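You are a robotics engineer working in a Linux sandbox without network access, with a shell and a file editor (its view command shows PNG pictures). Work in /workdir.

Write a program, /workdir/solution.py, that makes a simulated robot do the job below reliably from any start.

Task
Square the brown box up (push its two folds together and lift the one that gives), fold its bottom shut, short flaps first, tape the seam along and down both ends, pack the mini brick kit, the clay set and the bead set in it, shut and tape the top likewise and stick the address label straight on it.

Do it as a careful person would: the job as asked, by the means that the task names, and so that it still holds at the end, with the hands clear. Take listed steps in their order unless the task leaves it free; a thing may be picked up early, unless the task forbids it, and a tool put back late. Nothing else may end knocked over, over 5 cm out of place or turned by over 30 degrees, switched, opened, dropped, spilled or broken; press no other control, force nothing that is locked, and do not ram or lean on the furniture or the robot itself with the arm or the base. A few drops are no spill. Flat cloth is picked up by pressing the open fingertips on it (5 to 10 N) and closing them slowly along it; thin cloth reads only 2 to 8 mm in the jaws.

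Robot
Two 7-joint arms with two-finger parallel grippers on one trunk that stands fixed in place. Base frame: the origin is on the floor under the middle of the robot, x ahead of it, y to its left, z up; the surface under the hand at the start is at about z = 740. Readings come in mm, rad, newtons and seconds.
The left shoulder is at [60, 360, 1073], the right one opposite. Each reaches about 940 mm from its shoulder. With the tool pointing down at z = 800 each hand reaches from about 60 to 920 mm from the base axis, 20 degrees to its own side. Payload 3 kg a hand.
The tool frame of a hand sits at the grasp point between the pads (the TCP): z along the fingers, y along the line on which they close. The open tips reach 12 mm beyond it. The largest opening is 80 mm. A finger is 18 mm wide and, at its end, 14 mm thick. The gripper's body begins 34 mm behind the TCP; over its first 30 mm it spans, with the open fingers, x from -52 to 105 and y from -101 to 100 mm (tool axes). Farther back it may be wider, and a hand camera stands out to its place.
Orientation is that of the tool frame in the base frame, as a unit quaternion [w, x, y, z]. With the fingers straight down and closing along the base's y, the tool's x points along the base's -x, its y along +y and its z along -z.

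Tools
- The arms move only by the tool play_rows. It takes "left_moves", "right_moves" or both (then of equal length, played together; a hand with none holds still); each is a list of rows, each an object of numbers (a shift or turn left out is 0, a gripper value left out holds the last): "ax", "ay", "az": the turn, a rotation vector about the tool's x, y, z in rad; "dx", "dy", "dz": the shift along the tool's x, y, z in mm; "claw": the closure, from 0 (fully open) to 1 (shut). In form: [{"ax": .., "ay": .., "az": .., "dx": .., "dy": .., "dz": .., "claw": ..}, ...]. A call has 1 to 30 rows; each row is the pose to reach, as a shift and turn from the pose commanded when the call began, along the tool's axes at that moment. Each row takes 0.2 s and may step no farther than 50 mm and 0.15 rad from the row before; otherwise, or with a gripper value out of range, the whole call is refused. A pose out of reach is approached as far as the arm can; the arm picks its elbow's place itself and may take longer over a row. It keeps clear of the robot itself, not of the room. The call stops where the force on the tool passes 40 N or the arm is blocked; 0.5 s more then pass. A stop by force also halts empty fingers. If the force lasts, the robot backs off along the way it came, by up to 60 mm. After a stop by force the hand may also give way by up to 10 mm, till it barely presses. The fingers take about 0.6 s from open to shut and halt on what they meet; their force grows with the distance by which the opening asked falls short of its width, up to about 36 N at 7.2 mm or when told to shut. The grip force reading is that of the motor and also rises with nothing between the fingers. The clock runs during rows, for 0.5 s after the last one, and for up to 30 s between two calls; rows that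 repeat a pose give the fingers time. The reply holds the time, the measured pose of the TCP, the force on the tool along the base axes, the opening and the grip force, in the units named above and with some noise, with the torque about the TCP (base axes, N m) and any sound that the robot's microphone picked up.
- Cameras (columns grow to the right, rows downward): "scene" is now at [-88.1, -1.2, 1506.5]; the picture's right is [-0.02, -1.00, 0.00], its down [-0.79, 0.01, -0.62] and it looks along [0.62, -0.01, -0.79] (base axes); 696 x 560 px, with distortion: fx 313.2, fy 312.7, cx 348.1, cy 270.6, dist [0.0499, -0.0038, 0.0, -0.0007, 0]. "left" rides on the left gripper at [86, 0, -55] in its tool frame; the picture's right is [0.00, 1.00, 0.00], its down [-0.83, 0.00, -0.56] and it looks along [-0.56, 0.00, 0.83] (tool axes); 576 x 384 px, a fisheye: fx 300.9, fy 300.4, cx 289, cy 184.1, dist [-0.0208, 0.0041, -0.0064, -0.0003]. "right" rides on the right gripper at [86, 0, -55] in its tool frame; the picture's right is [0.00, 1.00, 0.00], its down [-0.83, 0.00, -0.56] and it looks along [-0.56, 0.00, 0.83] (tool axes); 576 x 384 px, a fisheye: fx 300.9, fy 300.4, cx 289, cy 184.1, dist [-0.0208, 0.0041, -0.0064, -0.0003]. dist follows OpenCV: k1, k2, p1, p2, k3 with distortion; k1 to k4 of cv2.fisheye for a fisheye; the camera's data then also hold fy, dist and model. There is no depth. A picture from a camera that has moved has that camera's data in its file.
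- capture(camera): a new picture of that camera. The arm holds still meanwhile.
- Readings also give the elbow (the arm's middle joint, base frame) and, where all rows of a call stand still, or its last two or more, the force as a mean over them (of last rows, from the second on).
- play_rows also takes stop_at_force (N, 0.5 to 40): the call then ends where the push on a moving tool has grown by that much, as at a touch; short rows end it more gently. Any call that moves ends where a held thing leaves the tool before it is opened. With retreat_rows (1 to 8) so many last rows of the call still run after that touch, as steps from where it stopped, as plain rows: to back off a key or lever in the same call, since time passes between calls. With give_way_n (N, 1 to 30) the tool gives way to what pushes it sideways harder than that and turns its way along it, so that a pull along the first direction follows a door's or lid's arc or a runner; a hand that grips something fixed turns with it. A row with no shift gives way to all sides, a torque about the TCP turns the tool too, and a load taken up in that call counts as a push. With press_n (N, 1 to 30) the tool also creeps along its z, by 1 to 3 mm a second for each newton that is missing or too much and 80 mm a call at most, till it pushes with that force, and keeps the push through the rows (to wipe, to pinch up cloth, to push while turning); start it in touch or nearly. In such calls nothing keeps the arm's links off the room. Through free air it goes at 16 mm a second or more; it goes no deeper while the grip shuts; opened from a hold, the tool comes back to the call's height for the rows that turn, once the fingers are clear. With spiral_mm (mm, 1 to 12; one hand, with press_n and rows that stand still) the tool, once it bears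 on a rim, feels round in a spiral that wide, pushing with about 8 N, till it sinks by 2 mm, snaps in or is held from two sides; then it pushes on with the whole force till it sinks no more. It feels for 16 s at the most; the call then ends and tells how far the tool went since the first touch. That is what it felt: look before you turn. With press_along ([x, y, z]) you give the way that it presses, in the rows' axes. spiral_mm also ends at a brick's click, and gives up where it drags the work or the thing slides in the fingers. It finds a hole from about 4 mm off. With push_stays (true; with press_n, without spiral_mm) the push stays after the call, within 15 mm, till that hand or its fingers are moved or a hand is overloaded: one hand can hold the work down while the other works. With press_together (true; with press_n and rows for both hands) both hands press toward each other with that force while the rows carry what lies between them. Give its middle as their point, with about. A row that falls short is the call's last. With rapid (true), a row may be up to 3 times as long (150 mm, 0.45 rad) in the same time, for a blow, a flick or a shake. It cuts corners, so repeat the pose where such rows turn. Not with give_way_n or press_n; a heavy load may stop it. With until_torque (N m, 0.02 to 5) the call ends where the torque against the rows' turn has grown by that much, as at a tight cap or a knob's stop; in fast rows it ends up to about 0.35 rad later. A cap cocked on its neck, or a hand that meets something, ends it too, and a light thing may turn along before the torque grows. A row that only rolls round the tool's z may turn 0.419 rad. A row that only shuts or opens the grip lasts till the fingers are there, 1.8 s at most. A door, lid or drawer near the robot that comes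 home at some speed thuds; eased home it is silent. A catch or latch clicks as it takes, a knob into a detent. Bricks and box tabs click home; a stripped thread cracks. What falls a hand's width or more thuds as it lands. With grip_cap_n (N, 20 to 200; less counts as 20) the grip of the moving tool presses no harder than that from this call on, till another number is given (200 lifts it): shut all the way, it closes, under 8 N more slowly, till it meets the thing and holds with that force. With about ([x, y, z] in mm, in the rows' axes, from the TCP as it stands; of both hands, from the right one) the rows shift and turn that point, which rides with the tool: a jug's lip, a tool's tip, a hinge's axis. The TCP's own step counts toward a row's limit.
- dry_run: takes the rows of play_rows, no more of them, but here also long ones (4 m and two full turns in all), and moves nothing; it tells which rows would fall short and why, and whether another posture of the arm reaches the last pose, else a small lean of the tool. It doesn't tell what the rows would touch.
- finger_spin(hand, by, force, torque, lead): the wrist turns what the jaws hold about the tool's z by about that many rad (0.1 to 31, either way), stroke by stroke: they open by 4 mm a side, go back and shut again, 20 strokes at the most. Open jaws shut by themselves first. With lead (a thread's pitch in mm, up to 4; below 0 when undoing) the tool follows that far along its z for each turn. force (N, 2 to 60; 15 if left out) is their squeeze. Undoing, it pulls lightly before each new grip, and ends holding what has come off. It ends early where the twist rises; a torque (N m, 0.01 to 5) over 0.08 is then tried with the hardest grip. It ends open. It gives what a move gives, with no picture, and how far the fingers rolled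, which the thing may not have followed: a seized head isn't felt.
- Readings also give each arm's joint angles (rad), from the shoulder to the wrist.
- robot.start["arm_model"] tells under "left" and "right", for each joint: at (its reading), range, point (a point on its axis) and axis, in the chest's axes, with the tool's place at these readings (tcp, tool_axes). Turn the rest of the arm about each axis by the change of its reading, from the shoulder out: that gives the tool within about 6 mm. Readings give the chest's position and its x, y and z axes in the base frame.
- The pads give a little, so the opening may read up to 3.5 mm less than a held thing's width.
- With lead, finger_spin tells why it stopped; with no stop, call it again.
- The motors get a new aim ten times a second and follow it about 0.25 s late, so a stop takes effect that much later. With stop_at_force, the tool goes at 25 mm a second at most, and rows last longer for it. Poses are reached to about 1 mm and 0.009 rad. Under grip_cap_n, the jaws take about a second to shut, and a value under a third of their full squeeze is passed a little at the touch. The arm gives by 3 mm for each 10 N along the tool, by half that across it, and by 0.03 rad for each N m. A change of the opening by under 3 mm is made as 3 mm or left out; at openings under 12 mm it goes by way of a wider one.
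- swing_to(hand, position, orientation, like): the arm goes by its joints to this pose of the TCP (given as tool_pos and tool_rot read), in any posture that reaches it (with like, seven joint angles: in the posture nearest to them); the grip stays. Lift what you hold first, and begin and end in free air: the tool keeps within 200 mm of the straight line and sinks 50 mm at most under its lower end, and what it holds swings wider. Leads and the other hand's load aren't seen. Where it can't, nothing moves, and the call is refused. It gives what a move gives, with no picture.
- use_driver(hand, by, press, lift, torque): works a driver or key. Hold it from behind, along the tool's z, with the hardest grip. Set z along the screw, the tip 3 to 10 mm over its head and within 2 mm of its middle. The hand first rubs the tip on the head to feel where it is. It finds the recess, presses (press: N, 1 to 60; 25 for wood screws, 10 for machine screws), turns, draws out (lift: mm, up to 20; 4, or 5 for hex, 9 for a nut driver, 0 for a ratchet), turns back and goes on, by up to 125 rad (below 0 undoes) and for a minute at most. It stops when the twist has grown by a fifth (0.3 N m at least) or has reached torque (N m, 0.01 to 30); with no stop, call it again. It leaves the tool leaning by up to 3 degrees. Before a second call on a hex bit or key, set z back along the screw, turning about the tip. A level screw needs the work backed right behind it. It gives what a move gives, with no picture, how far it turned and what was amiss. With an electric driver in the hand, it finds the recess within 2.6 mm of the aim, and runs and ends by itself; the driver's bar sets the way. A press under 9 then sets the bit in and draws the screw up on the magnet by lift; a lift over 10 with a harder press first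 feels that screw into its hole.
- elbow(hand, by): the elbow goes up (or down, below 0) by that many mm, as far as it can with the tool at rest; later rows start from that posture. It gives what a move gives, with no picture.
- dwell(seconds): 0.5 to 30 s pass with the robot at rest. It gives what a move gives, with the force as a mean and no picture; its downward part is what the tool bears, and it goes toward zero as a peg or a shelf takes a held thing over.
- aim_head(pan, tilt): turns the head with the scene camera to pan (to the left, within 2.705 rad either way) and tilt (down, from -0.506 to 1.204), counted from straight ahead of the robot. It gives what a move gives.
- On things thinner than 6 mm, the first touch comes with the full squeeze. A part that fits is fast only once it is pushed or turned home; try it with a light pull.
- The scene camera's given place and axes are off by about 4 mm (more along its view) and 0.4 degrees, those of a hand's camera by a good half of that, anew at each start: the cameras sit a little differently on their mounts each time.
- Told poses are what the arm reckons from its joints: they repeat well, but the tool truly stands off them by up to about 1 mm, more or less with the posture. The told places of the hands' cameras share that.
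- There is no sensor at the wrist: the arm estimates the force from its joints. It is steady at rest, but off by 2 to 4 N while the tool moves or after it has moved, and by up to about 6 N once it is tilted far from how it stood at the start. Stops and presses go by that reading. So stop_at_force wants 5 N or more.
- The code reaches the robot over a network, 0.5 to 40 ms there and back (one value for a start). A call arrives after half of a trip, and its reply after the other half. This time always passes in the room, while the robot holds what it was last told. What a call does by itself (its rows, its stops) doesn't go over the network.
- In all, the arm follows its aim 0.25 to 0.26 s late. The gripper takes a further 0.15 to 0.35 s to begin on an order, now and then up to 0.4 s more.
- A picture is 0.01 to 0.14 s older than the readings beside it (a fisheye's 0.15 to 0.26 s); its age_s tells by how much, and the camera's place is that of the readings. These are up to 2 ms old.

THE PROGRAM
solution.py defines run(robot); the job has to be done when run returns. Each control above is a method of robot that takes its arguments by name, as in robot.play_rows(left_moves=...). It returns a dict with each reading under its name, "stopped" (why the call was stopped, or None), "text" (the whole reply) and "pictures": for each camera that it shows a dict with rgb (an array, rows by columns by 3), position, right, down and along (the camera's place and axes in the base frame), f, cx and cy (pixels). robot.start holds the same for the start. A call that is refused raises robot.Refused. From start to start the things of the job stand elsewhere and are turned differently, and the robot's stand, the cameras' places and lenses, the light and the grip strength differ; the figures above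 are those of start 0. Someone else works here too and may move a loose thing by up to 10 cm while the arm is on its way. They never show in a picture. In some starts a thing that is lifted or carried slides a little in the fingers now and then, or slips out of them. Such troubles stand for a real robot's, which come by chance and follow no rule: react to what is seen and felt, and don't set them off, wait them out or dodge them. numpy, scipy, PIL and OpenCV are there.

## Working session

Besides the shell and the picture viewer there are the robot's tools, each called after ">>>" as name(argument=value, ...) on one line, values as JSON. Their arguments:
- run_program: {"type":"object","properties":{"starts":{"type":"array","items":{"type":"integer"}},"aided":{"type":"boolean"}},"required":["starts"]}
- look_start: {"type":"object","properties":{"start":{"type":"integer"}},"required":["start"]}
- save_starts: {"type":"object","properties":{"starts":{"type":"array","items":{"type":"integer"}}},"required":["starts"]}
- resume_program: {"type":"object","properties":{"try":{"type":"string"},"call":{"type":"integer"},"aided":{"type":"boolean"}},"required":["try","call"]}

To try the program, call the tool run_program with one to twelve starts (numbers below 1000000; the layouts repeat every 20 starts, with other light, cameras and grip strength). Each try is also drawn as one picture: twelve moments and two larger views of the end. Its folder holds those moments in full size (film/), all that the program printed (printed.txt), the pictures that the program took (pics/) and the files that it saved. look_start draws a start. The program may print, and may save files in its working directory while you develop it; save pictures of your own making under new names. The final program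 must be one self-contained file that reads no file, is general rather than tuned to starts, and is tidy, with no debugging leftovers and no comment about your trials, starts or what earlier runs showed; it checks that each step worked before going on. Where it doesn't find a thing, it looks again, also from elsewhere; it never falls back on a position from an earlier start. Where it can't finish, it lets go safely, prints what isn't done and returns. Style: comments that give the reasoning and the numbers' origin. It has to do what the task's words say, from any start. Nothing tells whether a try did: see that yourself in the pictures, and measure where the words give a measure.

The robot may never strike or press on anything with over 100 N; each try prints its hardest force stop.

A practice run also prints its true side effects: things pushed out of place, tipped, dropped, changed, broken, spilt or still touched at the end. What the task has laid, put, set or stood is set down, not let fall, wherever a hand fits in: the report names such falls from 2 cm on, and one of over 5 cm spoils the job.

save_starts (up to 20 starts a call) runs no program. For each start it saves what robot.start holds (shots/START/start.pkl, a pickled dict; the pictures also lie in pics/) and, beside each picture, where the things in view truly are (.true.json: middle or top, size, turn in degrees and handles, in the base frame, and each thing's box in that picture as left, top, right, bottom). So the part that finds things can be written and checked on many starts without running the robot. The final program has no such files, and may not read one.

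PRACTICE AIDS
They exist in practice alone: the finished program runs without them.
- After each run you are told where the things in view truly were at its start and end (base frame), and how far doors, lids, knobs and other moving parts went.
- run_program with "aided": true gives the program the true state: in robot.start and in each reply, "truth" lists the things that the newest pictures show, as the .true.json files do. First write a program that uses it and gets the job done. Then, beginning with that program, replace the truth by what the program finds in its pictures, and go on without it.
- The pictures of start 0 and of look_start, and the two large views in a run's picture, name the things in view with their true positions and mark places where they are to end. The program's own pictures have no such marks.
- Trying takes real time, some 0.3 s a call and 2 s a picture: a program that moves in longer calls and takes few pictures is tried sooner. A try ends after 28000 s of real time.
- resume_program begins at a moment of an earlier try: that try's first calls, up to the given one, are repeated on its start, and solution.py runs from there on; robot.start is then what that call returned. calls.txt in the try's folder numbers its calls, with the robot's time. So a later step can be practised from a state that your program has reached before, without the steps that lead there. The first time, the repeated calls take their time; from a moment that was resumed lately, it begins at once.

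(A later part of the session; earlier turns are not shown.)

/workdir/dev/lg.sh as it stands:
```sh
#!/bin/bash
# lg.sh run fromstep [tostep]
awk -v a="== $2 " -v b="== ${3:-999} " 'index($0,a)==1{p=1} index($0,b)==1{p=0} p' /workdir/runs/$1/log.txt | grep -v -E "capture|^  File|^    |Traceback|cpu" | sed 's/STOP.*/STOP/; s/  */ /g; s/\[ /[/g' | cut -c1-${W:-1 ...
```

```bash
cd /workdir; W=200 dev/lg.sh 055_start42 1 2 | sed 's/box\[.*//' | head -70
```

```text
== 1 reach_folds (call 12, 6s)
 #13 9s enter R[500 -440 1130] F[0 0 -1] w66.0 
 #14 12s swing swing_to L[476 159 1130] F[-1 0 1] w80.0 ql[-0.9 -0.8 1.1 2.2 0.7 1.4 -1.7] 
 #15 13s enter L[476 159 1130] F[-1 0 1] w66.0 R[500 -440 1130] F[0 -1 0] w66.0 
 #16 dry left_moves right_moves ok
 #17 15s close_in L[476 185 860] F[-1 0 0] w66.0 
 find clay set: [476.1 158.4 91.3] (0.0s) err [0.1 -0.6 0.3]
 MOVED clay set [476.0, 159.0, 760.0] -> [478.0, 238.0, 760.0] yaw 91.0->91.0 tilt 0 hand at 49
 #20 18s close_in L[476 184 802] F[0 -1 -1] w66.0 
 find clay set: NO (0.1s)
 #22 21s rise L[476 184 1130] F[0 -1 -2] w66.0 R[500 -440 1130] F[1 -1 0] w66.0 
 #23 24s enter L[490 119 1130] F[0 0 -1] w80.0 R[500 -440 1130] F[0 -1 -1] w80.0 
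 #24 dry left_moves right_moves ok
 find clay set: [478.4 241.8 92.1] (0.1s) err [0.4 3.8 1.1]
 #28 26s swing swing_to L[490 542 1130] F[1 0 -1] w80.0 ql[-1.7 -0.3 1.3 2. 0.1 1.6 -0.6] 
 #29 29s swing swing_to R[432 174 1130] F[-1 -1 0] w80.0 qr[0.7 0.3 0.3 1.5 -0.1 1.3 -0.6] 
 #30 30s enter L[490 542 1130] F[-1 0 0] w66.0 R[432 175 1130] F[0 0 0] w66.0 
 #31 dry left_moves right_moves ok
 #32 32s close_in R[479 217 861] F[-2 -1 0] w66.0 
 find clay set: [479.3 241. 91.4] (0.0s) err [1.3 3. 0.4]
 #35 35s close_in R[479 216 802] F[-2 -1 -2] w66.0 
 find clay set: [478.5 237.9 91.3] (0.0s) err [0.5 -0.1 0.3]
 #37 37s take R[479 234 797] F[1 -2 0] w66.0 gap198(15, 20) ql[-1.7 -0.3 1.3 2. 0.1 1.6 -0.6] qr[0.8 0.9 0.2 1.4 -0.2 0.8 -0.5] STOP
 #38 38s take R[480 234 872] F[-1 0 0] w66.0 
 #39 40s rise L[490 542 1130] F[0 1 0] w66.0 R[437 173 1130] F[0 -1 -1] w66.0 
 #40 44s enter L[490 121 1129] F[0 0 0] w80.0 R[504 -440 1131] F[0 1 -1] w80.0 
 #41 dry left_moves right_moves ok
 find clay set: [478.8 240.9 91.5] (0.0s) err [0.8 2.9 0.5]
 #45 48s enter L[491 540 1130] F[-1 -1 -1] w66.0 R[434 174 1130] F[0 0 -2] w66.0 
 #46 dry left_moves right_moves ok
 #47 51s close_in R[479 216 860] F[-1 0 -1] w66.0 
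 find clay set: [478.7 239.3 91.4] (0.0s) err [0.7 1.3 0.4]
 #50 54s close_in R[478 214 802] F[0 -2 -1] w66.0 
 find clay set: [479. 238.3 91.3] (0.0s) err [1. 0.3 0.3]
 #52 56s take R[479 234 797] F[0 -2 -2] w66.1 gap197(15, 20) ql[-1.7 -0.3 1.3 2. 0.1 1.6 -0.6] qr[0.8 0.9 0.2 1.4 -0.2 0.8 -0.5] STOP
 #53 57s take R[479 235 872] F[1 1 0] w66.0 
 #54 60s rise L[490 541 1130] F[1 -1 -1] w66.0 R[438 174 1130] F[-1 -1 -1] w66.0 
 #55 63s enter L[490 122 1129] F[0 1 0] w80.0 R[505 -439 1132] F[-1 1 0] w80.0 
 #56 dry left_moves right_moves ok
 find clay set: [479.4 240.6 92.1] (0.0s) err [1.4 2.6 1.1]
 #60 68s enter L[489 542 1130] F[0 -1 0] w66.0 R[435 176 1130] F[0 1 -2] w66.0 
 #61 dry left_moves right_moves ok
 #62 71s close_in R[480 216 860] F[-1 0 -1] w66.0 
 find clay set: [479.3 238.8 91.4] (0.0s) err [1.3 0.8 0.4]
 #65 74s close_in R[479 214 802] F[-1 -1 -1] w66.0 
 find clay set: [479.2 238.6 91.3] (0.0s) err [1.2 0.6 0.3]
 #67 76s take R[479 234 797] F[-2 -3 -1] w65.9 gap197(15, 20) ql[-1.7 -0.3 1.3 2. 0.1 1.6 -0.6] qr[0.8 0.9 0.2 1.4 -0.2 0.9 -0.5] STOP
 #68 76s take R[479 234 872] F[-2 -1 -1] w66.0 
 #69 78s rise L[489 542 1129] F[-1 0 -1] w66.0 R[436 172 1130] F[-2 1 -2] w66.0 
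 #70 82s enter L[490 120 1130] F[0 1 -1] w80.0 R[502 -438 1131] F[-3 -1 -1] w80.0 
 #71 dry left_moves right_moves ok
 find clay set: [479.1 240.6 91.6] (0.0s) err [1.1 2.6 0.6]
 #75 87s enter L[490 540 1130] F[-1 0 -1] w66.0 R[434 177 1130] F[0 0 -1] w66.0 
 #76 dry left_moves right_moves ok
 #77 89s close_in R[481 216 860] F[-1 0 0] w66.0 
 find clay set: [479.2 239. 91.3] (0.0s) err [1.2 1. 0.3]
 #80 92s close_in R[480 214 802] F[-1 -1 -1] w66.0 
 find clay set: [479.5 238.6 91.2] (0.0s) err [1.5 0.6 0.2]
 #82 94s take R[480 234 797] F[-1 -2 -1] w66.0 gap197(15, 20) ql[-1.7 -0.3 1.3 2. 0.1 1.6 -0.6] qr[0.8 0.9 0.2 1.4 -0.2 0.8 -0.5] STOP
 #83 95s take R[480 234 872] F[0 1 -2] w66.0 
 #84 97s rise L[490 541 1130] F[1 0 1] w66.0 R[439 174 1130] F[0 0 -1] w66.0 
 #85 101s enter L[490 120 1131] F[0 -1 0] w80.0 R[507 -437 1133] F[-1 -2 -2] w80.0 
 #86 dry left_moves right_moves ok
 find clay set: [479.3 240.4 91.4] (0.0s) err [1.3 2.4 0.4]
<run_path>.Trouble: the clay set could not be picked up

 #90 103s clear_hands L[490 121 1161] F[1 1 0] w80.0 
 #91 104s grip L[490 120 1161] F[0 1 0] w80.0 
 #92 106s clear_hands R[513 -434 1165] F[-1 0 -1] w80.0 
 #93 107s grip R[513 -434 1165] F[-1 0 -1] w80.0 
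```

```bash
cd /workdir; W=260 dev/lg.sh 055_start25 19 20 | sed 's/box\[.*//' | head -50; grep MOVED runs/055_*/log.txt | cut -c1-170
```

```text
== 19 pack_set (call 436, 525s)
 #437 527s rise L[460 -189 1130] F[0 0 0] w60.8 R[500 -495 1130] F[2 -1 0] w65.8 
 #438 531s enter L[496 59 1130] F[-1 1 1] w79.8 R[495 -421 1130] F[1 0 0] w79.8 
 #439 dry left_moves right_moves ok
 refit [440.1 -181.3 60.2] -> [440.3 -181. 60.6] skew 1.7 flaps [89. 86. 73. 77. 2. 7. -89. -86.] match 0.78 true [440.5 -180. 792. -119. 90. ]
 #443 535s swing swing_to L[470 230 1130] F[0 1 0] w79.8 ql[0.3 -0.4 0. 2.3 0. 1.2 0.3] 
 #444 539s swing swing_to R[470 -430 1130] F[1 2 1] w79.8 qr[-0.1 -0.4 -0. 2.4 -0. 1.2 -0.2] 
 #445 540s enter R[500 -481 1130] F[1 1 0] w54.0 
 #446 544s swing swing_to L[647 76 1130] F[-1 0 2] w79.8 ql[-1.7 -1.2 1.3 1.4 1.2 1.8 -0.1] 
 #447 546s enter L[646 76 1130] F[-1 0 1] w54.1 R[500 -481 1130] F[0 0 0] w54.0 
 #448 dry left_moves right_moves ok
 #449 548s close_in L[745 15 860] F[-2 1 1] w54.1 
 find bead set: [769.7 16.2 0.3] (0.0s) err [0.7 0.2 0.3]
 MOVED bead set [769.0, 16.0, 757.0] -> [862.0, -21.0, 757.0] yaw 0.0->0.0 tilt 0 hand at 51
 #452 551s close_in L[745 16 802] F[0 1 0] w54.1 
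 find bead set: [860.4 -19.5 179.5] (0.0s) err [-1.6 1.5 -0.5]
 #454 554s rise L[641 68 1130] F[0 1 1] w54.1 R[500 -481 1130] F[0 -1 -1] w54.0 
 #455 558s swing swing_to L[470 230 1130] F[0 1 2] w54.1 ql[0.3 -0.4 0. 2.3 0. 1.2 0.3] 
 #456 559s swing swing_to R[470 -430 1130] F[0 -1 0] w54.0 qr[-0.1 -0.4 -0. 2.4 -0. 1.2 -0.2] 
 #457 560s swing swing_to L[470 230 1130] F[0 1 1] w54.1 ql[0.3 -0.4 0. 2.3 0. 1.2 0.3] 
 #458 561s swing swing_to R[470 -430 1130] F[0 0 0] w54.0 qr[-0.1 -0.4 -0. 2.4 -0. 1.2 -0.2] 
<run_path>.Trouble: the arms find no posture for the next step

 #459 562s clear_hands L[470 230 1160] F[0 1 0] w54.1 
 #460 564s grip L[470 230 1160] F[-1 1 0] w80.0 
 #461 565s clear_hands R[470 -430 1160] F[1 0 0] w54.0 
 #462 566s grip R[470 -430 1160] F[1 0 0] w80.0 
 #463 568s enter L[489 121 1130] F[0 1 1] w80.0 R[499 -439 1131] F[0 0 -1] w80.0 
 #464 dry left_moves right_moves ok
 find tape gun: [588.9 -584.8 21.9] (0.0s) err [-1.1 -1.8 0.9]
 #468 570s enter L[495 59 1130] F[0 0 1] w80.0 R[495 -420 1130] F[1 0 1] w80.0 
 #469 dry left_moves right_moves ok
 refit [440.3 -181. 60.6] -> [440.4 -180.8 60.5] skew 1.6 flaps [84. 79. 67. 65. 1. 4. -86. -86.] match 0.87 true [440.5 -180. 792. -119. 90. ]
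 #473 571s enter L[490 120 1130] F[1 2 2] w80.0 R[500 -440 1130] F[1 1 0] w80.0 
 #474 dry left_moves right_moves ok
 find bead set: [861.9 -20.7 180.5] (0.0s) err [-0.1 0.3 0.5]
== 19 pack_set (call 477, 571s)
 #478 572s enter L[495 59 1130] F[0 1 1] w80.0 R[495 -420 1130] F[2 0 1] w80.0 
 #479 dry left_moves right_moves ok
 refit [440.4 -180.8 60.5] -> [440.5 -181.5 60.5] skew 1.6 flaps [84. 79. 66. 66. 1. 3. -85. -86.] match 0.88 true [440.5 -180. 792. -119. 90. ]
 #483 575s swing swing_to L[470 230 1130] F[0 0 0] w80.0 ql[0.3 -0.4 0. 2.3 0. 1.2 0.3] 
 #484 576s swing swing_to R[470 -430 1130] F[1 1 1] w80.0 qr[-0.1 -0.4 -0. 2.4 -0. 1.2 -0.2] 
 #485 577s swing swing_to L[470 230 1130] F[-1 1 1] w80.0 ql[0.3 -0.4 0. 2.3 0. 1.2 0.3] 
 #486 578s swing swing_to R[470 -430 1130] F[1 1 1] w80.0 qr[-0.1 -0.4 -0. 2.4 -0. 1.2 -0.2] 
<run_path>.Trouble: the arms find no posture for the next step

 #487 579s clear_hands L[470 230 1160] F[-2 0 0] w80.0 
 #488 580s grip L[470 230 1160] F[-1 0 0] w80.0 
 #489 581s clear_hands R[470 -430 1160] F[0 0 -2] w80.0 
 #490 582s grip R[470 -430 1160] F[0 0 -1] w80.0 
runs/055_start25/log.txt:   MOVED clay set [466.0, -195.0, 783.0] -> [466.0, -195.0, 767.0] yaw 61.0->61.0 tilt 0 hand at 22
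runs/055_start25/log.txt:   MOVED bead set [769.0, 16.0, 757.0] -> [862.0, -21.0, 757.0] yaw 0.0->0.0 tilt 0 hand at 51
runs/055_start33/log.txt:   MOVED mini brick kit [398.0, -135.0, 782.0] -> [395.0, -134.0, 767.0] yaw 70.0->70.0 tilt 0 hand at 21
runs/055_start33/log.txt:   MOVED clay set [459.0, -156.0, 783.0] -> [462.0, -158.0, 767.0] yaw 68.0->67.0 tilt 0 hand at 22
runs/055_start35/log.txt:   MOVED mini brick kit [397.0, -140.0, 782.0] -> [394.0, -139.0, 767.0] yaw 69.0->70.0 tilt 0 hand at 21
runs/055_start35/log.txt:   MOVED clay set [453.0, -162.0, 784.0] -> [453.0, -162.0, 767.0] yaw 69.0->69.0 tilt 0 hand at 21
runs/055_start41/log.txt:   MOVED clay set [460.0, -162.0, 783.0] -> [460.0, -163.0, 767.0] yaw 68.0->68.0 tilt 0 hand at 22
runs/055_start42/log.txt:   MOVED clay set [476.0, 159.0, 760.0] -> [478.0, 238.0, 760.0] yaw 91.0->91.0 tilt 0 hand at 49
runs/055_start43/log.txt:   MOVED clay set [445.0, -160.0, 783.0] -> [446.0, -161.0, 767.0] yaw -112.0->-112.0 tilt 0 hand at 22
runs/055_start44/log.txt:   MOVED mini brick kit [428.0, -143.0, 782.0] -> [426.0, -142.0, 767.0] yaw -111.0->-110.0 tilt 0 hand at 21
runs/055_start44/log.txt:   MOVED clay set [486.0, -163.0, 783.0] -> [488.0, -164.0, 767.0] yaw 70.0->70.0 tilt 0 hand at 22
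runs/055_start48/log.txt:   MOVED brown box [501.0, -266.0, 742.0] -> [361.0, -148.0, 876.0] yaw -61.0->-112.0 tilt 90 hand at 418
runs/055_start48/log.txt:   MOVED clay set [462.0, -158.0, 783.0] -> [464.0, -159.0, 767.0] yaw -112.0->-112.0 tilt 0 hand at 22
runs/055_start49/log.txt:   MOVED mini brick kit [376.0, -141.0, 782.0] -> [375.0, -141.0, 767.0] yaw -111.0->-111.0 tilt 0 hand at 21
runs/055_start49/log.txt:   MOVED clay set [435.0, -161.0, 783.0] -> [435.0, -161.0, 767.0] yaw -111.0->-111.0 tilt 0 hand at 22
runs/055_start57/log.txt:   MOVED mini brick kit [398.0, -139.0, 782.0] -> [395.0, -138.0, 767.0] yaw -112.0->-112.0 tilt 0 hand at 21
runs/055_start57/log.txt:   MOVED clay set [455.0, -161.0, 783.0] -> [455.0, -160.0, 767.0] yaw 68.0->68.0 tilt 0 hand at 22
runs/055_start59/log.txt:   MOVED mini brick kit [398.0, -138.0, 782.0] -> [395.0, -137.0, 767.0] yaw -112.0->-112.0 tilt 0 hand at 21
runs/055_start59/log.txt:   MOVED clay set [456.0, -158.0, 783.0] -> [457.0, -159.0, 767.0] yaw -112.0->-111.0 tilt 0 hand at 22
runs/055_start59/log.txt:   MOVED bead set [772.0, -133.0, 757.0] -> [785.0, -49.0, 757.0] yaw 101.0->101.0 tilt 0 hand at 51
```

```bash
cd /workdir; grep -n "STOP" runs/055_start42/log.txt | cut -c1-420 | head -30 | awk 'NR==1||NR==6||NR==7'; sed -n 1,110p src/4_things.py; ls runs/055_start42/pics | head -40 | tr '\n' ' '
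```

```text
56:  #37 37s take R[479 234 797] F[ 1 -2  0] w66.0 gap198(15, 20) ql[-1.7 -0.3  1.3  2.   0.1  1.6 -0.6] qr[ 0.8  0.9  0.2  1.4 -0.2  0.8 -0.5] STOP stopped in row 2 (right hand): the force on the tool changed by as much as was asked; the commanded pose now lies on the row's line, as far along as the tool got 
622:  #508 619s take L[479 234 798] F[-1  0  1] w66.0 gap281(11, 10) ql[-1.4 -1.   1.9  2.5  1.4  1.   1. ] qr[-1.7  0.7  1.9  2.  -0.6  1.8  0.3] STOP stopped in row 2 (left hand): the force on the tool changed by as much as was asked; the commanded pose now lies on the row's line, as far along as the tool got 
640:  #523 636s take L[478 235 798] F[-1  0  3] w66.0 gap285(11, 10) ql[-1.4 -1.   1.9  2.5  1.4  0.9  1. ] qr[-1.7  0.7  1.9  2.  -0.6  1.8  0.3] STOP stopped in row 2 (left hand): the force on the tool changed by as much as was asked; the commanded pose now lies on the row's line, as far along as the tool got 
# ---------------------------------------------------------------------------------- the things
SETS = {"brick kit": ("green", 170, 56, 40), "clay set": ("blue", 150, 52, 40), "bead set": ("purple", 130, 40, 34)}
LABEL_LENGTH, LABEL_WIDTH, FEEDER_HEIGHT = 114, 76, 75

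# The tape gun lies on its side, x from the handle to the roller.
GUN_RED = [brick((-153, -25), (-26, -9), (14, 46)), drum(34, 7.5, 36, (54, 55))]
GUN_BODY = [brick((-153, -20), (-28, -6), (0, 47)), drum(34, 7.5, 55, (0, 58)), brick((60, 154), (-63, -15), (0, 56))]
GUN_GRIP = vec(-33, -17, 29)  # on the handle, so far forward that one finger touches the roll
GUN_ROLLER, ROLLER_RADIUS = vec(141.5, -50.5, 29), 12

# The box: half its outer length, width and height, the board, and the flaps' length.
HALF_LONG, HALF_WIDE, HALF_HIGH, BOARD, FLAP = 123.5, 88.5, 52.75, 3.5, 86
SHORT_HINGE, LONG_HINGE = 47, 51  # heights of the flaps' creases over the box's middle
FLAT_LONG, FLAT_WIDE = 205, 137   # half the outline of the box as it comes
FLAT_ANGLE = 2.2                  # and the angle between its walls then
FLAT = brick((-FLAT_LONG, FLAT_LONG), (-FLAT_WIDE, FLAT_WIDE), (0, 2 * BOARD))
FLAT[:4, 2] += 170 * sind(FLAT_ANGLE)  # its right fold stands off the table


class Thing:
    """Something that lies on the table: `shape` is what shows in its colour, `body` what is in the way."""

    def __init__(self, name, colour, shape, body=None, place=None):
        self.name, self.colour, self.shape, self.body, self.place = name, colour, shape, body or shape, place

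    def mask(self, view):
        return view.mask(self.colour)

    def masks(self, views, place):
        """Its colour in each view.  Print leaves holes in that, so a one-piece thing's patch is filled out."""
        masks = []
        for view in views:
            mask = self.mask(view)
            if len(self.shape) == 1:
                expected = view.silhouette(placed(self.shape, place))
                size = 2 * round(math.sqrt(expected.sum()) / 8) + 3
                count, patches = cv2.connectedComponents(mask * cv2.dilate(expected, np.ones((size, size))))
                inside = np.bincount(patches[expected > 0], minlength=count)
                whole = np.bincount(patches.ravel(), minlength=count)
                own = ((inside > 0.4 * whole) & (whole > 0.01 * expected.sum()) & (np.arange(count) > 0))[patches]
                mask = np.zeros_like(mask)
                if own.any():
                    cv2.fillConvexPoly(mask, cv2.convexHull(cv2.findNonZero(own.astype(np.uint8))), 1)
            masks.append(mask)
        return masks

    def guesses(self, views):
        """Places where a patch of its colour has about its size."""
        part = self.shape[0]
        size, middle = np.ptp(part, axis=0), part.mean(0)
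        for view in views:
            for blob in view.blobs(self.mask(view), 5)[:5]:
                ground = view.at_height(blob[:, 0].astype(float), TABLE + middle[2])
                centre, sides, angle = cv2.minAreaRect(ground[:, :2].astype(np.float32))
                along = angle + 90 * (sides[1] > sides[0])
                if 0.55 * size[0] < max(sides) < size[0] + size[2] + 45 and min(sides) < size[1] + size[2] + 45:
                    for yaw in (along, along + 180)[:len(self.shape)]:
                        yield (*(centre - (turn(Z, yaw) @ middle)[:2]), yaw)

    def find(self, views):
        """Looks where it was last seen, and else everywhere.  Tells whether it was found."""
        best, tried = (0.45, None), []
        for guess in itertools.chain([] if self.place is None else [self.place], self.guesses(views)):
            if any(norm(np.subtract(guess, other)) < 12 for other in tried):
                continue
            tried.append(guess)
            place = guess
            for reaches in ((24, 14, 10, 6), (6, 4, 4)):
                masks = self.masks(views, place)
                place, match, doubt = fit(views, masks, lambda x: placed(self.shape, x), place, (25, 25, 20), reaches)
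            if match > best[0] and doubt.max() < 9 and all(cover(views, masks, [part]) > 0.5
                                                           for part in placed(self.shape, place)):
                best = (match, place)
            if best[0] > 0.8:
                break
        if best[1] is not None:
            self.place = best[1]
        return best[1] is not None


class FlatBox(Thing):
    """The box as it comes; x points to its left fold."""

    def __init__(self):
        super().__init__("brown box", "brown", [FLAT])

    def mask(self, view):
        """Without the slits between its flaps, and without the tape roll, which is nearly as brown but narrow."""
        mask = cv2.morphologyEx(view.mask("brown"), cv2.MORPH_CLOSE, np.ones((5, 5), np.uint8))
        return cv2.morphologyEx(mask, cv2.MORPH_OPEN, cv2.getStructuringElement(cv2.MORPH_ELLIPSE, (13, 13)))


def set_of(name):
    colour, length, width, height = SETS[name]
    return Thing(name, colour, [brick((-length / 2, length / 2), (-width / 2, width / 2), (0, height))])


class Label(Thing):
    """The address label on its feeder; x points from the feeder's back to the label's free end."""

    def __init__(self):
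        sheet = brick((-LABEL_LENGTH / 2, LABEL_LENGTH / 2), (-LABEL_WIDTH / 2, LABEL_WIDTH / 2),
                      (FEEDER_HEIGHT - 0.2, FEEDER_HEIGHT))
        super().__init__("address label", "white", [sheet],
                         [brick((-86, 34), (-60, 60), (0, FEEDER_HEIGHT)), brick((34, 57), (-38, 38), (0, FEEDER_HEIGHT))])

    def guesses(self, views):
        """Only white that lies on black is the label; its free end faces the robot."""
        for x, y, yaw in super().guesses(views):
            place = (x, y, 180 + wrap(yaw, 180))
000_left.json 000_left.png 000_right.json 000_right.png 000_scene.json 000_scene.png 005_scene.json 005_scene.png 006_left.json 006_left.png 007_right.json 007_right.png 010_scene.json 010_scene.png 011_left.json 011_left.png 012_right.json 012_right.png 019_scene.json 019_scene.png 020_left.json 020_left.png 022_left.json 022_left.png 027_scene.json 027_scene.png 028_left.json 028_left.png 029_right.json 029_right.png 036_scene.json 036_scene.png 037_right.json 037_right.png 039_right.json 039_right.png 047_scene.json 047_scene.png 048_left.json 048_left.png 
```

```bash
cd /workdir; python - <<'E'
from PIL import Image
import glob
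fs=['runs/055_start42/pics/'+f for f in ('020_left.png','022_left.png','037_right.png','039_right.png')]
W=Image.new('RGB',(1152,768))
for i,f in enumerate(fs): W.paste(Image.open(f),((i%2)*576,(i//2)*384))
W.save('m.png')
E
ls runs/055_start42/film; sed -n 110,260p src/4_things.py
```

```text
00_0s.png
01_126s.png
02_284s.png
03_525s.png
04_625s.png
05_680s.png
06_715s.png
07_769s.png
08_773s.png
09_805s.png
10_827s.png
11_860s.png
            place = (x, y, 180 + wrap(yaw, 180))
            frame = [brick((-80, 25), (-55, 55), (FEEDER_HEIGHT,))]
            for view in views:
                rim = view.silhouette(placed(frame, place)) * view.valid * (1 - view.silhouette(placed(self.shape, place)))
                if (rim * view.mask("black")).sum() > 0.45 * rim.sum() > 0:
                    yield place
                    break

    def gone(self, views):
        """Whether the feeder is bare."""
        return cover(views, [self.mask(view) for view in views], placed(self.shape, self.place)) < 0.4


class Leaflet(Thing):
    """An A3 board that leans back by 27 degrees; its place is the middle of its foot."""

    def __init__(self):
        board = np.array([(up * sind(27) + t, y, up * cosd(27)) for up in (0, 297) for y in (-210, 210) for t in (0, 2)])
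        steps = [brick((z * math.tan(math.radians(27)), 195), (-210, 210), (0, z + 15)) for z in range(0, 260, 15)]
        super().__init__("leaflet", "white", [board], steps)

    def guesses(self, views):
        for view in views:
            for blob in view.blobs(view.mask("white"), 7)[:4]:
                ground = view.at_height(blob[:, 0].astype(float), TABLE)
                foot = ground[ground[:, 0] < ground[:, 0].min() + 110]
                if 620 < foot[:, 0].min() and 250 < np.ptp(foot[:, 1]) < 520:
                    yield foot[:, 0].min() + 20, (foot[:, 1].min() + foot[:, 1].max()) / 2, 0.0


def table_edge(view):
    """The table's near edge, where the picture turns from dark to light: a point on it and its inward normal."""
    light = (view.hsv[..., 2] > 0.68) * 2.0 - 1
    along = np.arange(-450, 451, 10.0)[:, None]
    best = (-np.inf, None, None)
    for yaw, x in itertools.product(range(-25, 26), range(150, 450, 4)):
        inward, point = heading(yaw), vec(x, -150, TABLE)
        line = point + along * np.cross(Z, inward)
        sides = view.pixels(np.stack([line + inward * d for d in (5, 20, 45, -5, -12, -20)])).astype(int)
        rows, columns = sides[..., 1].clip(0, view.HEIGHT - 1), sides[..., 0].clip(0, view.WIDTH - 1)
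        level = light[rows, columns] * view.valid[rows, columns].all(0)
        contrast = level[:3].sum() - level[3:].sum()
        if contrast > best[0]:
            best = (contrast, point, inward)
    return best[1:]


class Box:
    """The squared box.  `u` is its long axis (to the left), `v` the level one across it (away from the robot).

    `tilt` is its turn about u: 0 upright, 90 lying with the top flaps away from the robot, 180 on its
    top flaps.  `flaps` holds how far each flap is folded in: bottom then top, of each the short ones
    (+u, -u) and the long ones (+v, -v when upright).
    """

    def __init__(self, place, tilt, flaps=(0,) * 8, skew=0.0):
        self.place, self.tilt, self.flaps, self.skew = np.array(place, float), tilt, np.array(flaps, float), skew
        self.u = heading(place[2])
        self.v = np.cross(self.u, Z)
        height = {0: HALF_HIGH, 90: HALF_WIDE, 180: LONG_HINGE + FLAP - 1}[tilt]
        self.centre = vec(place[0], place[1], TABLE + height)
        self.top = self.centre + Z * HALF_HIGH
        self.axes = turn(self.u, tilt) @ np.column_stack([self.v, self.u, Z])
        self.upper = slice(0, 4) if tilt == 180 else slice(4, 8)  # the flaps that point up

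    @property
    def splayed(self):
        return bool(self.flaps[self.upper][2:].mean() < -45)

    def with_flaps(self, short, long):
        """The same box with its upper flaps at these angles."""
        flaps = self.flaps.copy()
        flaps[self.upper] = short, short, long, long
        return Box(self.place, self.tilt, flaps, self.skew)

    def moved(self, place, tilt=None):
        return Box(place, self.tilt if tilt is None else tilt, self.flaps, self.skew)

    def parts(self):
        """The walls as one block, and the flaps."""
        parts = [brick((-HALF_WIDE, HALF_WIDE), (-HALF_LONG, HALF_LONG), (-50.5, 50.5))]
        sides = ((Y, HALF_LONG, SHORT_HINGE, 82), (-Y, HALF_LONG, SHORT_HINGE, 82),
                 (X, HALF_WIDE, LONG_HINGE, 120), (-X, HALF_WIDE, LONG_HINGE, 120))
        for angle, (up, (out, reach, hinge, half)) in zip(self.flaps, itertools.product((-Z, Z), sides)):
            along = up * cosd(angle) - out * sind(angle)
            side = np.cross(out, up)
            board = brick((0, FLAP), (-half, half), (-BOARD / 2, BOARD / 2))
            parts.append(out * (reach - BOARD / 2) + up * hinge + board @ [along, side, np.cross(along, side)])
        shear = np.eye(3) + np.outer(Y, X) * math.tan(math.radians(self.skew))
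        return [self.centre + part @ (self.axes @ shear).T for part in parts]

    def obstacle(self):
        return Thing("brown box", "brown", [part - Z * TABLE for part in self.moved((0, 0, 0)).parts()], place=self.place)

    def holds(self, thing, views):
        """Whether a good part of a set's top shows through the upright box's mouth, and next to none outside it."""
        mouth = self.top + brick((-HALF_WIDE, HALF_WIDE), (-HALF_LONG, HALF_LONG), (0,)) @ self.axes.T
        inside = outside = 0
        for view in views:
            area = view.mask(thing.colour) * (view.depth(self.centre) / view.FOCAL) ** 2
            near = view.silhouette([self.top + (mouth - self.top) * 1.5])
            inside += (area * view.silhouette([mouth])).sum()
            outside += (area * near * (1 - view.silhouette([mouth]))).sum()
        return inside > 0.2 * np.ptp(thing.shape[0], axis=0)[:2].prod() and outside < 0.1 * inside

    def refit(self, views, spread=8.0, loose=4.0):
        """The box as the views show it, and how well it matches.  `loose` is the doubt in the flaps' angles."""
        def box(x):
            return Box(x[:3], self.tilt, x[4:], x[3])

        masks = [cv2.morphologyEx(view.mask("brown"), cv2.MORPH_CLOSE, np.ones((3, 3), np.uint8)) for view in views]
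        x, match, doubt = fit(views, masks, lambda x: box(x).parts(), np.r_[self.place, self.skew, self.flaps],
                              np.r_[spread, spread, spread / 2, 2.0, np.broadcast_to(loose, 8)])
        return box(x), match * (doubt[:3].max() < 3)


class Obstacles:
    """Upright blocks that stand on the table, and the table itself."""

    def __init__(self, things):
        rows = [(*thing.place, *part.min(0), *part.max(0), part.shape[0] > 8) for thing in things for part in thing.body]
        rows = np.array(rows, float).reshape(-1, 10)
        self.origin, self.cos, self.sin = rows[:, :2], np.cos(np.radians(rows[:, 2])), np.sin(np.radians(rows[:, 2]))
        self.middle, self.half = (rows[:, 3:6] + rows[:, 6:9]) / 2, (rows[:, 6:9] - rows[:, 3:6]) / 2
        self.rounding = rows[:, 9] * self.half[:, 0]  # a drum is a block rounded by its radius

    def room(self, points):
        """The least distance from the points to any block; below 0 inside one."""
        dx, dy = (points[:, None, k] - self.origin[:, k] for k in (0, 1))
        x = np.abs(dx * self.cos + dy * self.sin - self.middle[:, 0]) - self.half[:, 0] + self.rounding
        y = np.abs(dy * self.cos - dx * self.sin - self.middle[:, 1]) - self.half[:, 1] + self.rounding
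        side = np.hypot(np.maximum(x, 0), np.maximum(y, 0)) + np.minimum(np.maximum(x, y), 0) - self.rounding
        over = points[:, None, 2] - TABLE - self.middle[:, 2] - self.half[:, 2]
        return float(np.min(np.hypot(np.maximum(side, 0), np.maximum(over, 0)) + np.minimum(np.maximum(side, over), 0),
                            initial=500))


def swept(poses, points):
    """Where the points of a hand come along a path."""
    return np.vstack([p + points @ R.T for p, R in subdivide({"hand": poses}, 25, 0.2)["hand"]])


def edge_points(parts, spacing=30):
    """Points along the edges of blocks with eight corners."""
    pairs = [(a, a | bit) for a in range(8) for bit in (1, 2, 4) if not a & bit]
    return np.vstack([np.linspace(part[a], part[b], 2 + int(norm(part[b] - part[a]) / spacing))
                      for part in parts for a, b in pairs])
```

View /workdir/m.png

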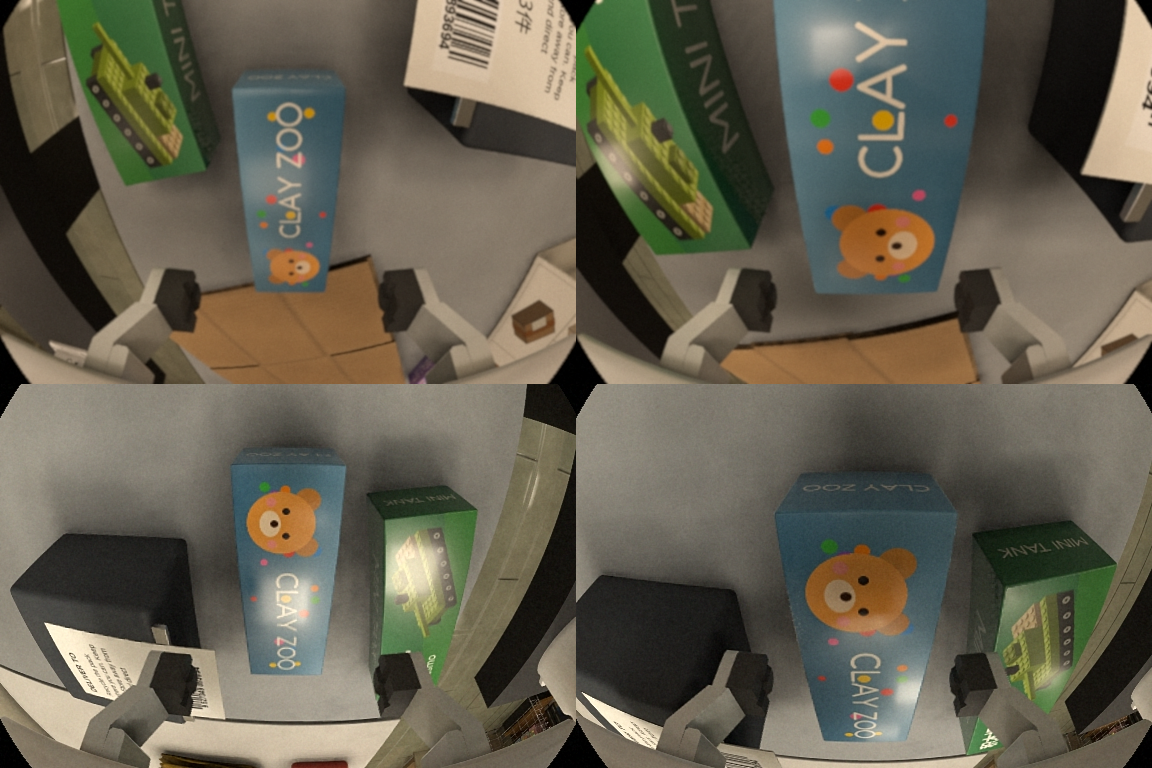

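```bash
cd /workdir; cat src/1_geometry.py; W=200 dev/lg.sh 055_start59 7 8 | sed 's/box\[.*//' | head -40
```

```text
"""Square, close, tape, pack and label a cardboard box with two arms.

Lengths are mm, angles degrees (joints rad), forces N, all in the base frame.  A pose is a pair
(position, rotation matrix).  A place is (x, y, yaw) on the table.
"""
import contextlib
import itertools
import math
import re

import cv2
import numpy as np
from scipy.spatial.distance import cdist
from scipy.spatial.transform import Rotation

X, Y, Z = np.eye(3)
HANDS = ("left", "right")
TABLE = 740.0


class Trouble(Exception):
    """A step did not work and cannot be mended."""


# ---------------------------------------------------------------------------------- geometry
def vec(*parts):
    return np.array(parts, float)


def norm(v):
    return float(np.linalg.norm(v))


def unit(v):
    return np.asarray(v, float) / norm(v)


def cosd(angle):
    return math.cos(math.radians(angle))


def sind(angle):
    return math.sin(math.radians(angle))


def wrap(angle, period=360):
    return (angle + period / 2) % period - period / 2


def apart(place, other):
    """How far two places differ, a degree counting as 2 mm."""
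    return math.hypot(*(place - other)[:2], 2 * wrap(place[2] - other[2]))


def heading(yaw):
    return vec(cosd(yaw), sind(yaw), 0)


def yaw_of(v):
    return math.degrees(math.atan2(v[1], v[0]))


def turn(axis, angle):
    return Rotation.from_rotvec(unit(axis) * math.radians(angle)).as_matrix()


def rotvec(R):
    return Rotation.from_matrix(R).as_rotvec()


def lean(toward, angle=0.0):
    """Fingers down, tipped by `angle` toward a level direction; the camera is on the other side."""
    z = toward * sind(angle) - Z * cosd(angle)
    x = -toward * cosd(angle) - Z * sind(angle)
    return np.column_stack([x, np.cross(z, x), z])


def put(point, R, spot):
    """The pose with orientation R in which `spot` (tool axes) is at `point`."""
    return point - R @ spot, R


def blend(a, b, share):
    return (a[0] + (b[0] - a[0]) * share,
            a[1] @ Rotation.from_rotvec(rotvec(a[1].T @ b[1]) * share).as_matrix())


def subdivide(paths, shift, swing):
    """Cuts the hands' paths into the same number of steps of at most `shift` mm and `swing` rad."""
    out = {hand: [path[0]] for hand, path in paths.items()}
    for ends in zip(*(zip(path, path[1:]) for path in paths.values())):
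        n = max(1, math.ceil(max(max(norm(b[0] - a[0]) / shift, norm(rotvec(a[1].T @ b[1])) / swing)
                                 for a, b in ends) - 1e-6))
        for hand, (a, b) in zip(paths, ends):
            out[hand] += [blend(a, b, (k + 1) / n) for k in range(n)]
    return out


def raised(pose, height):
    return vec(pose[0][0], pose[0][1], max(pose[0][2], height)), pose[1]


def shifted(pose, shift):
    return pose[0] + shift, pose[1]


def brick(xs, ys, zs):
    """The corners of an axis-parallel block."""
    return np.array(list(itertools.product(xs, ys, zs)), float)


def drum(x, y, radius, zs):
    """Corners that stand for an upright cylinder."""
    return np.array([(x + radius * cosd(a), y + radius * sind(a), z)
                     for a in range(0, 360, 15) for z in zs])


def placed(parts, place):
    """Parts given about a point on the table, moved to `place`."""
    R = turn(Z, place[2])
    return [part @ R.T + (place[0], place[1], TABLE) for part in parts]


== 7 fetch_gun (call 154, 180s)
 #155 183s swing swing_to L[417 -227 943] F[1 1 21] w80.0 R[554 -566 1130] F[1 2 1] w64.3 qr[0.2 -0.2 -0.6 2.2 0.1 0.9 -0.7] 
 #156 184s enter L[417 -227 943] F[1 0 20] w80.0 R[554 -566 1130] F[1 2 1] w64.3 
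 #157 dry right_moves left_moves ok
 #158 186s take_gun L[417 -227 943] F[0 0 21] w80.0 R[553 -567 879] F[1 0 1] w64.3 
 find tape gun: [583.5 -542. 13.7] (0.0s) err [2.5 3. 0.7]
 #160 187s take_gun L[417 -227 943] F[1 1 20] w80.0 R[541 -569 814] F[2 1 0] w64.3 
 #161 190s take_gun L[417 -227 943] F[1 0 20] w80.0 R[541 -569 769] F[-1 1 2] w64.3 
 #162 191s grip L[417 -227 943] F[1 0 20] w80.0 R[542 -569 769] F[-1 1 2] w32.3 
 #163 192s take_gun L[417 -227 943] F[1 0 20] w80.0 R[558 -565 770] F[-1 -1 2] w32.2 
 #164 194s grip L[417 -227 943] F[1 0 20] w80.0 R[559 -566 770] F[0 0 2] w21.9 gun@[-29 17 10] y14 t0 g26 
 #165 196s take_gun R[497 -565 839] F[1 0 3] w0.0 gun@[-25 -40 63] y19 t0 g19 gap175(15, 6) ql[-0.1 1.2 1.4 2. -2. 1. 1.3] qr[-0.3 0.4 -0.3 2.1 0.6 1.1 -1.5] STOP
<run_path>.Stopped: stopped in row 7 (right hand): the held thing left the tool; the commanded pose is now the measured one

 #166 197s clear_hands L[416 -227 974] F[0 -1 3] w80.0 gun@[-25 -41 63] y19 t0 g19 
 #167 199s rise L[417 -228 1127] F[2 -1 -1] w80.0 gun@[-25 -40 63] y19 t0 g20 
 #168 200s grip L[417 -227 1127] F[2 -1 0] w80.0 gun@[-25 -41 63] y19 t0 g19 
 #169 201s clear_hands R[496 -564 869] F[0 0 2] w0.0 
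 #170 203s rise R[496 -564 1130] F[1 0 2] w0.0 
 #171 204s grip R[496 -564 1130] F[2 0 2] w80.0 
 #172 206s enter L[490 119 1127] F[-2 0 0] w80.0 R[499 -440 1130] F[3 0 1] w80.0 
 #173 dry left_moves right_moves ok
 find tape gun: [531.2 -547. 20.5] (0.1s) err [0.2 4. 1.5]
 #177 208s enter L[490 119 1127] F[-2 -1 0] w64.0 
 #178 212s swing swing_to R[506 -574 1130] F[0 0 0] w80.0 qr[1.3 0.7 -2.1 2.2 0.9 1.3 -1.5] 
 #179 213s enter L[490 119 1128] F[-1 1 0] w64.0 R[506 -575 1130] F[-1 1 0] w64.0 
 #180 dry left_moves right_moves ok
 #181 215s take_gun R[506 -574 880] F[0 0 2] w64.0 
 find tape gun: [532.3 -548.7 20. ] (0.0s) err [1.3 2.3 1. ]
 #183 216s take_gun R[494 -580 814] F[0 0 1] w64.0 
 #184 219s take_gun R[493 -581 768] F[1 2 2] w64.0 
 #185 220s grip R[493 -581 768] F[1 2 2] w32.0 
 #186 222s take_gun R[511 -575 769] F[0 1 2] w32.0 
 #187 223s grip R[511 -574 769] F[0 1 3] w22.0 gun@[-29 17 9] y20 t0 g26 
 #188 227s take_gun R[380 -561 885] F[2 0 -2] w21.9 gun@[-28 18 9] y71 t90 g26 
 #189 228s set_down R[380 -561 885] F[2 1 -2] w21.9 gun@[-28 18 9] y71 t90 g26 
 #190 232s set_down R[555 -567 785] F[0 1 -3] w21.9 gun@[-28 17 9] y14 t1 g26 
 #191 232s feel R[555 -567 782] F[0 0 -3] w21.9 gun@[-28 18 9] y14 t1 g26 
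 #192 233s feel R[556 -567 779] F[0 0 -3] w21.9 gun@[-29 18 10] y14 t1 g26 
 #193 234s feel R[556 -567 776] F[0 0 -3] w21.9 gun@[-29 18 10] y14 t1 g26 
```

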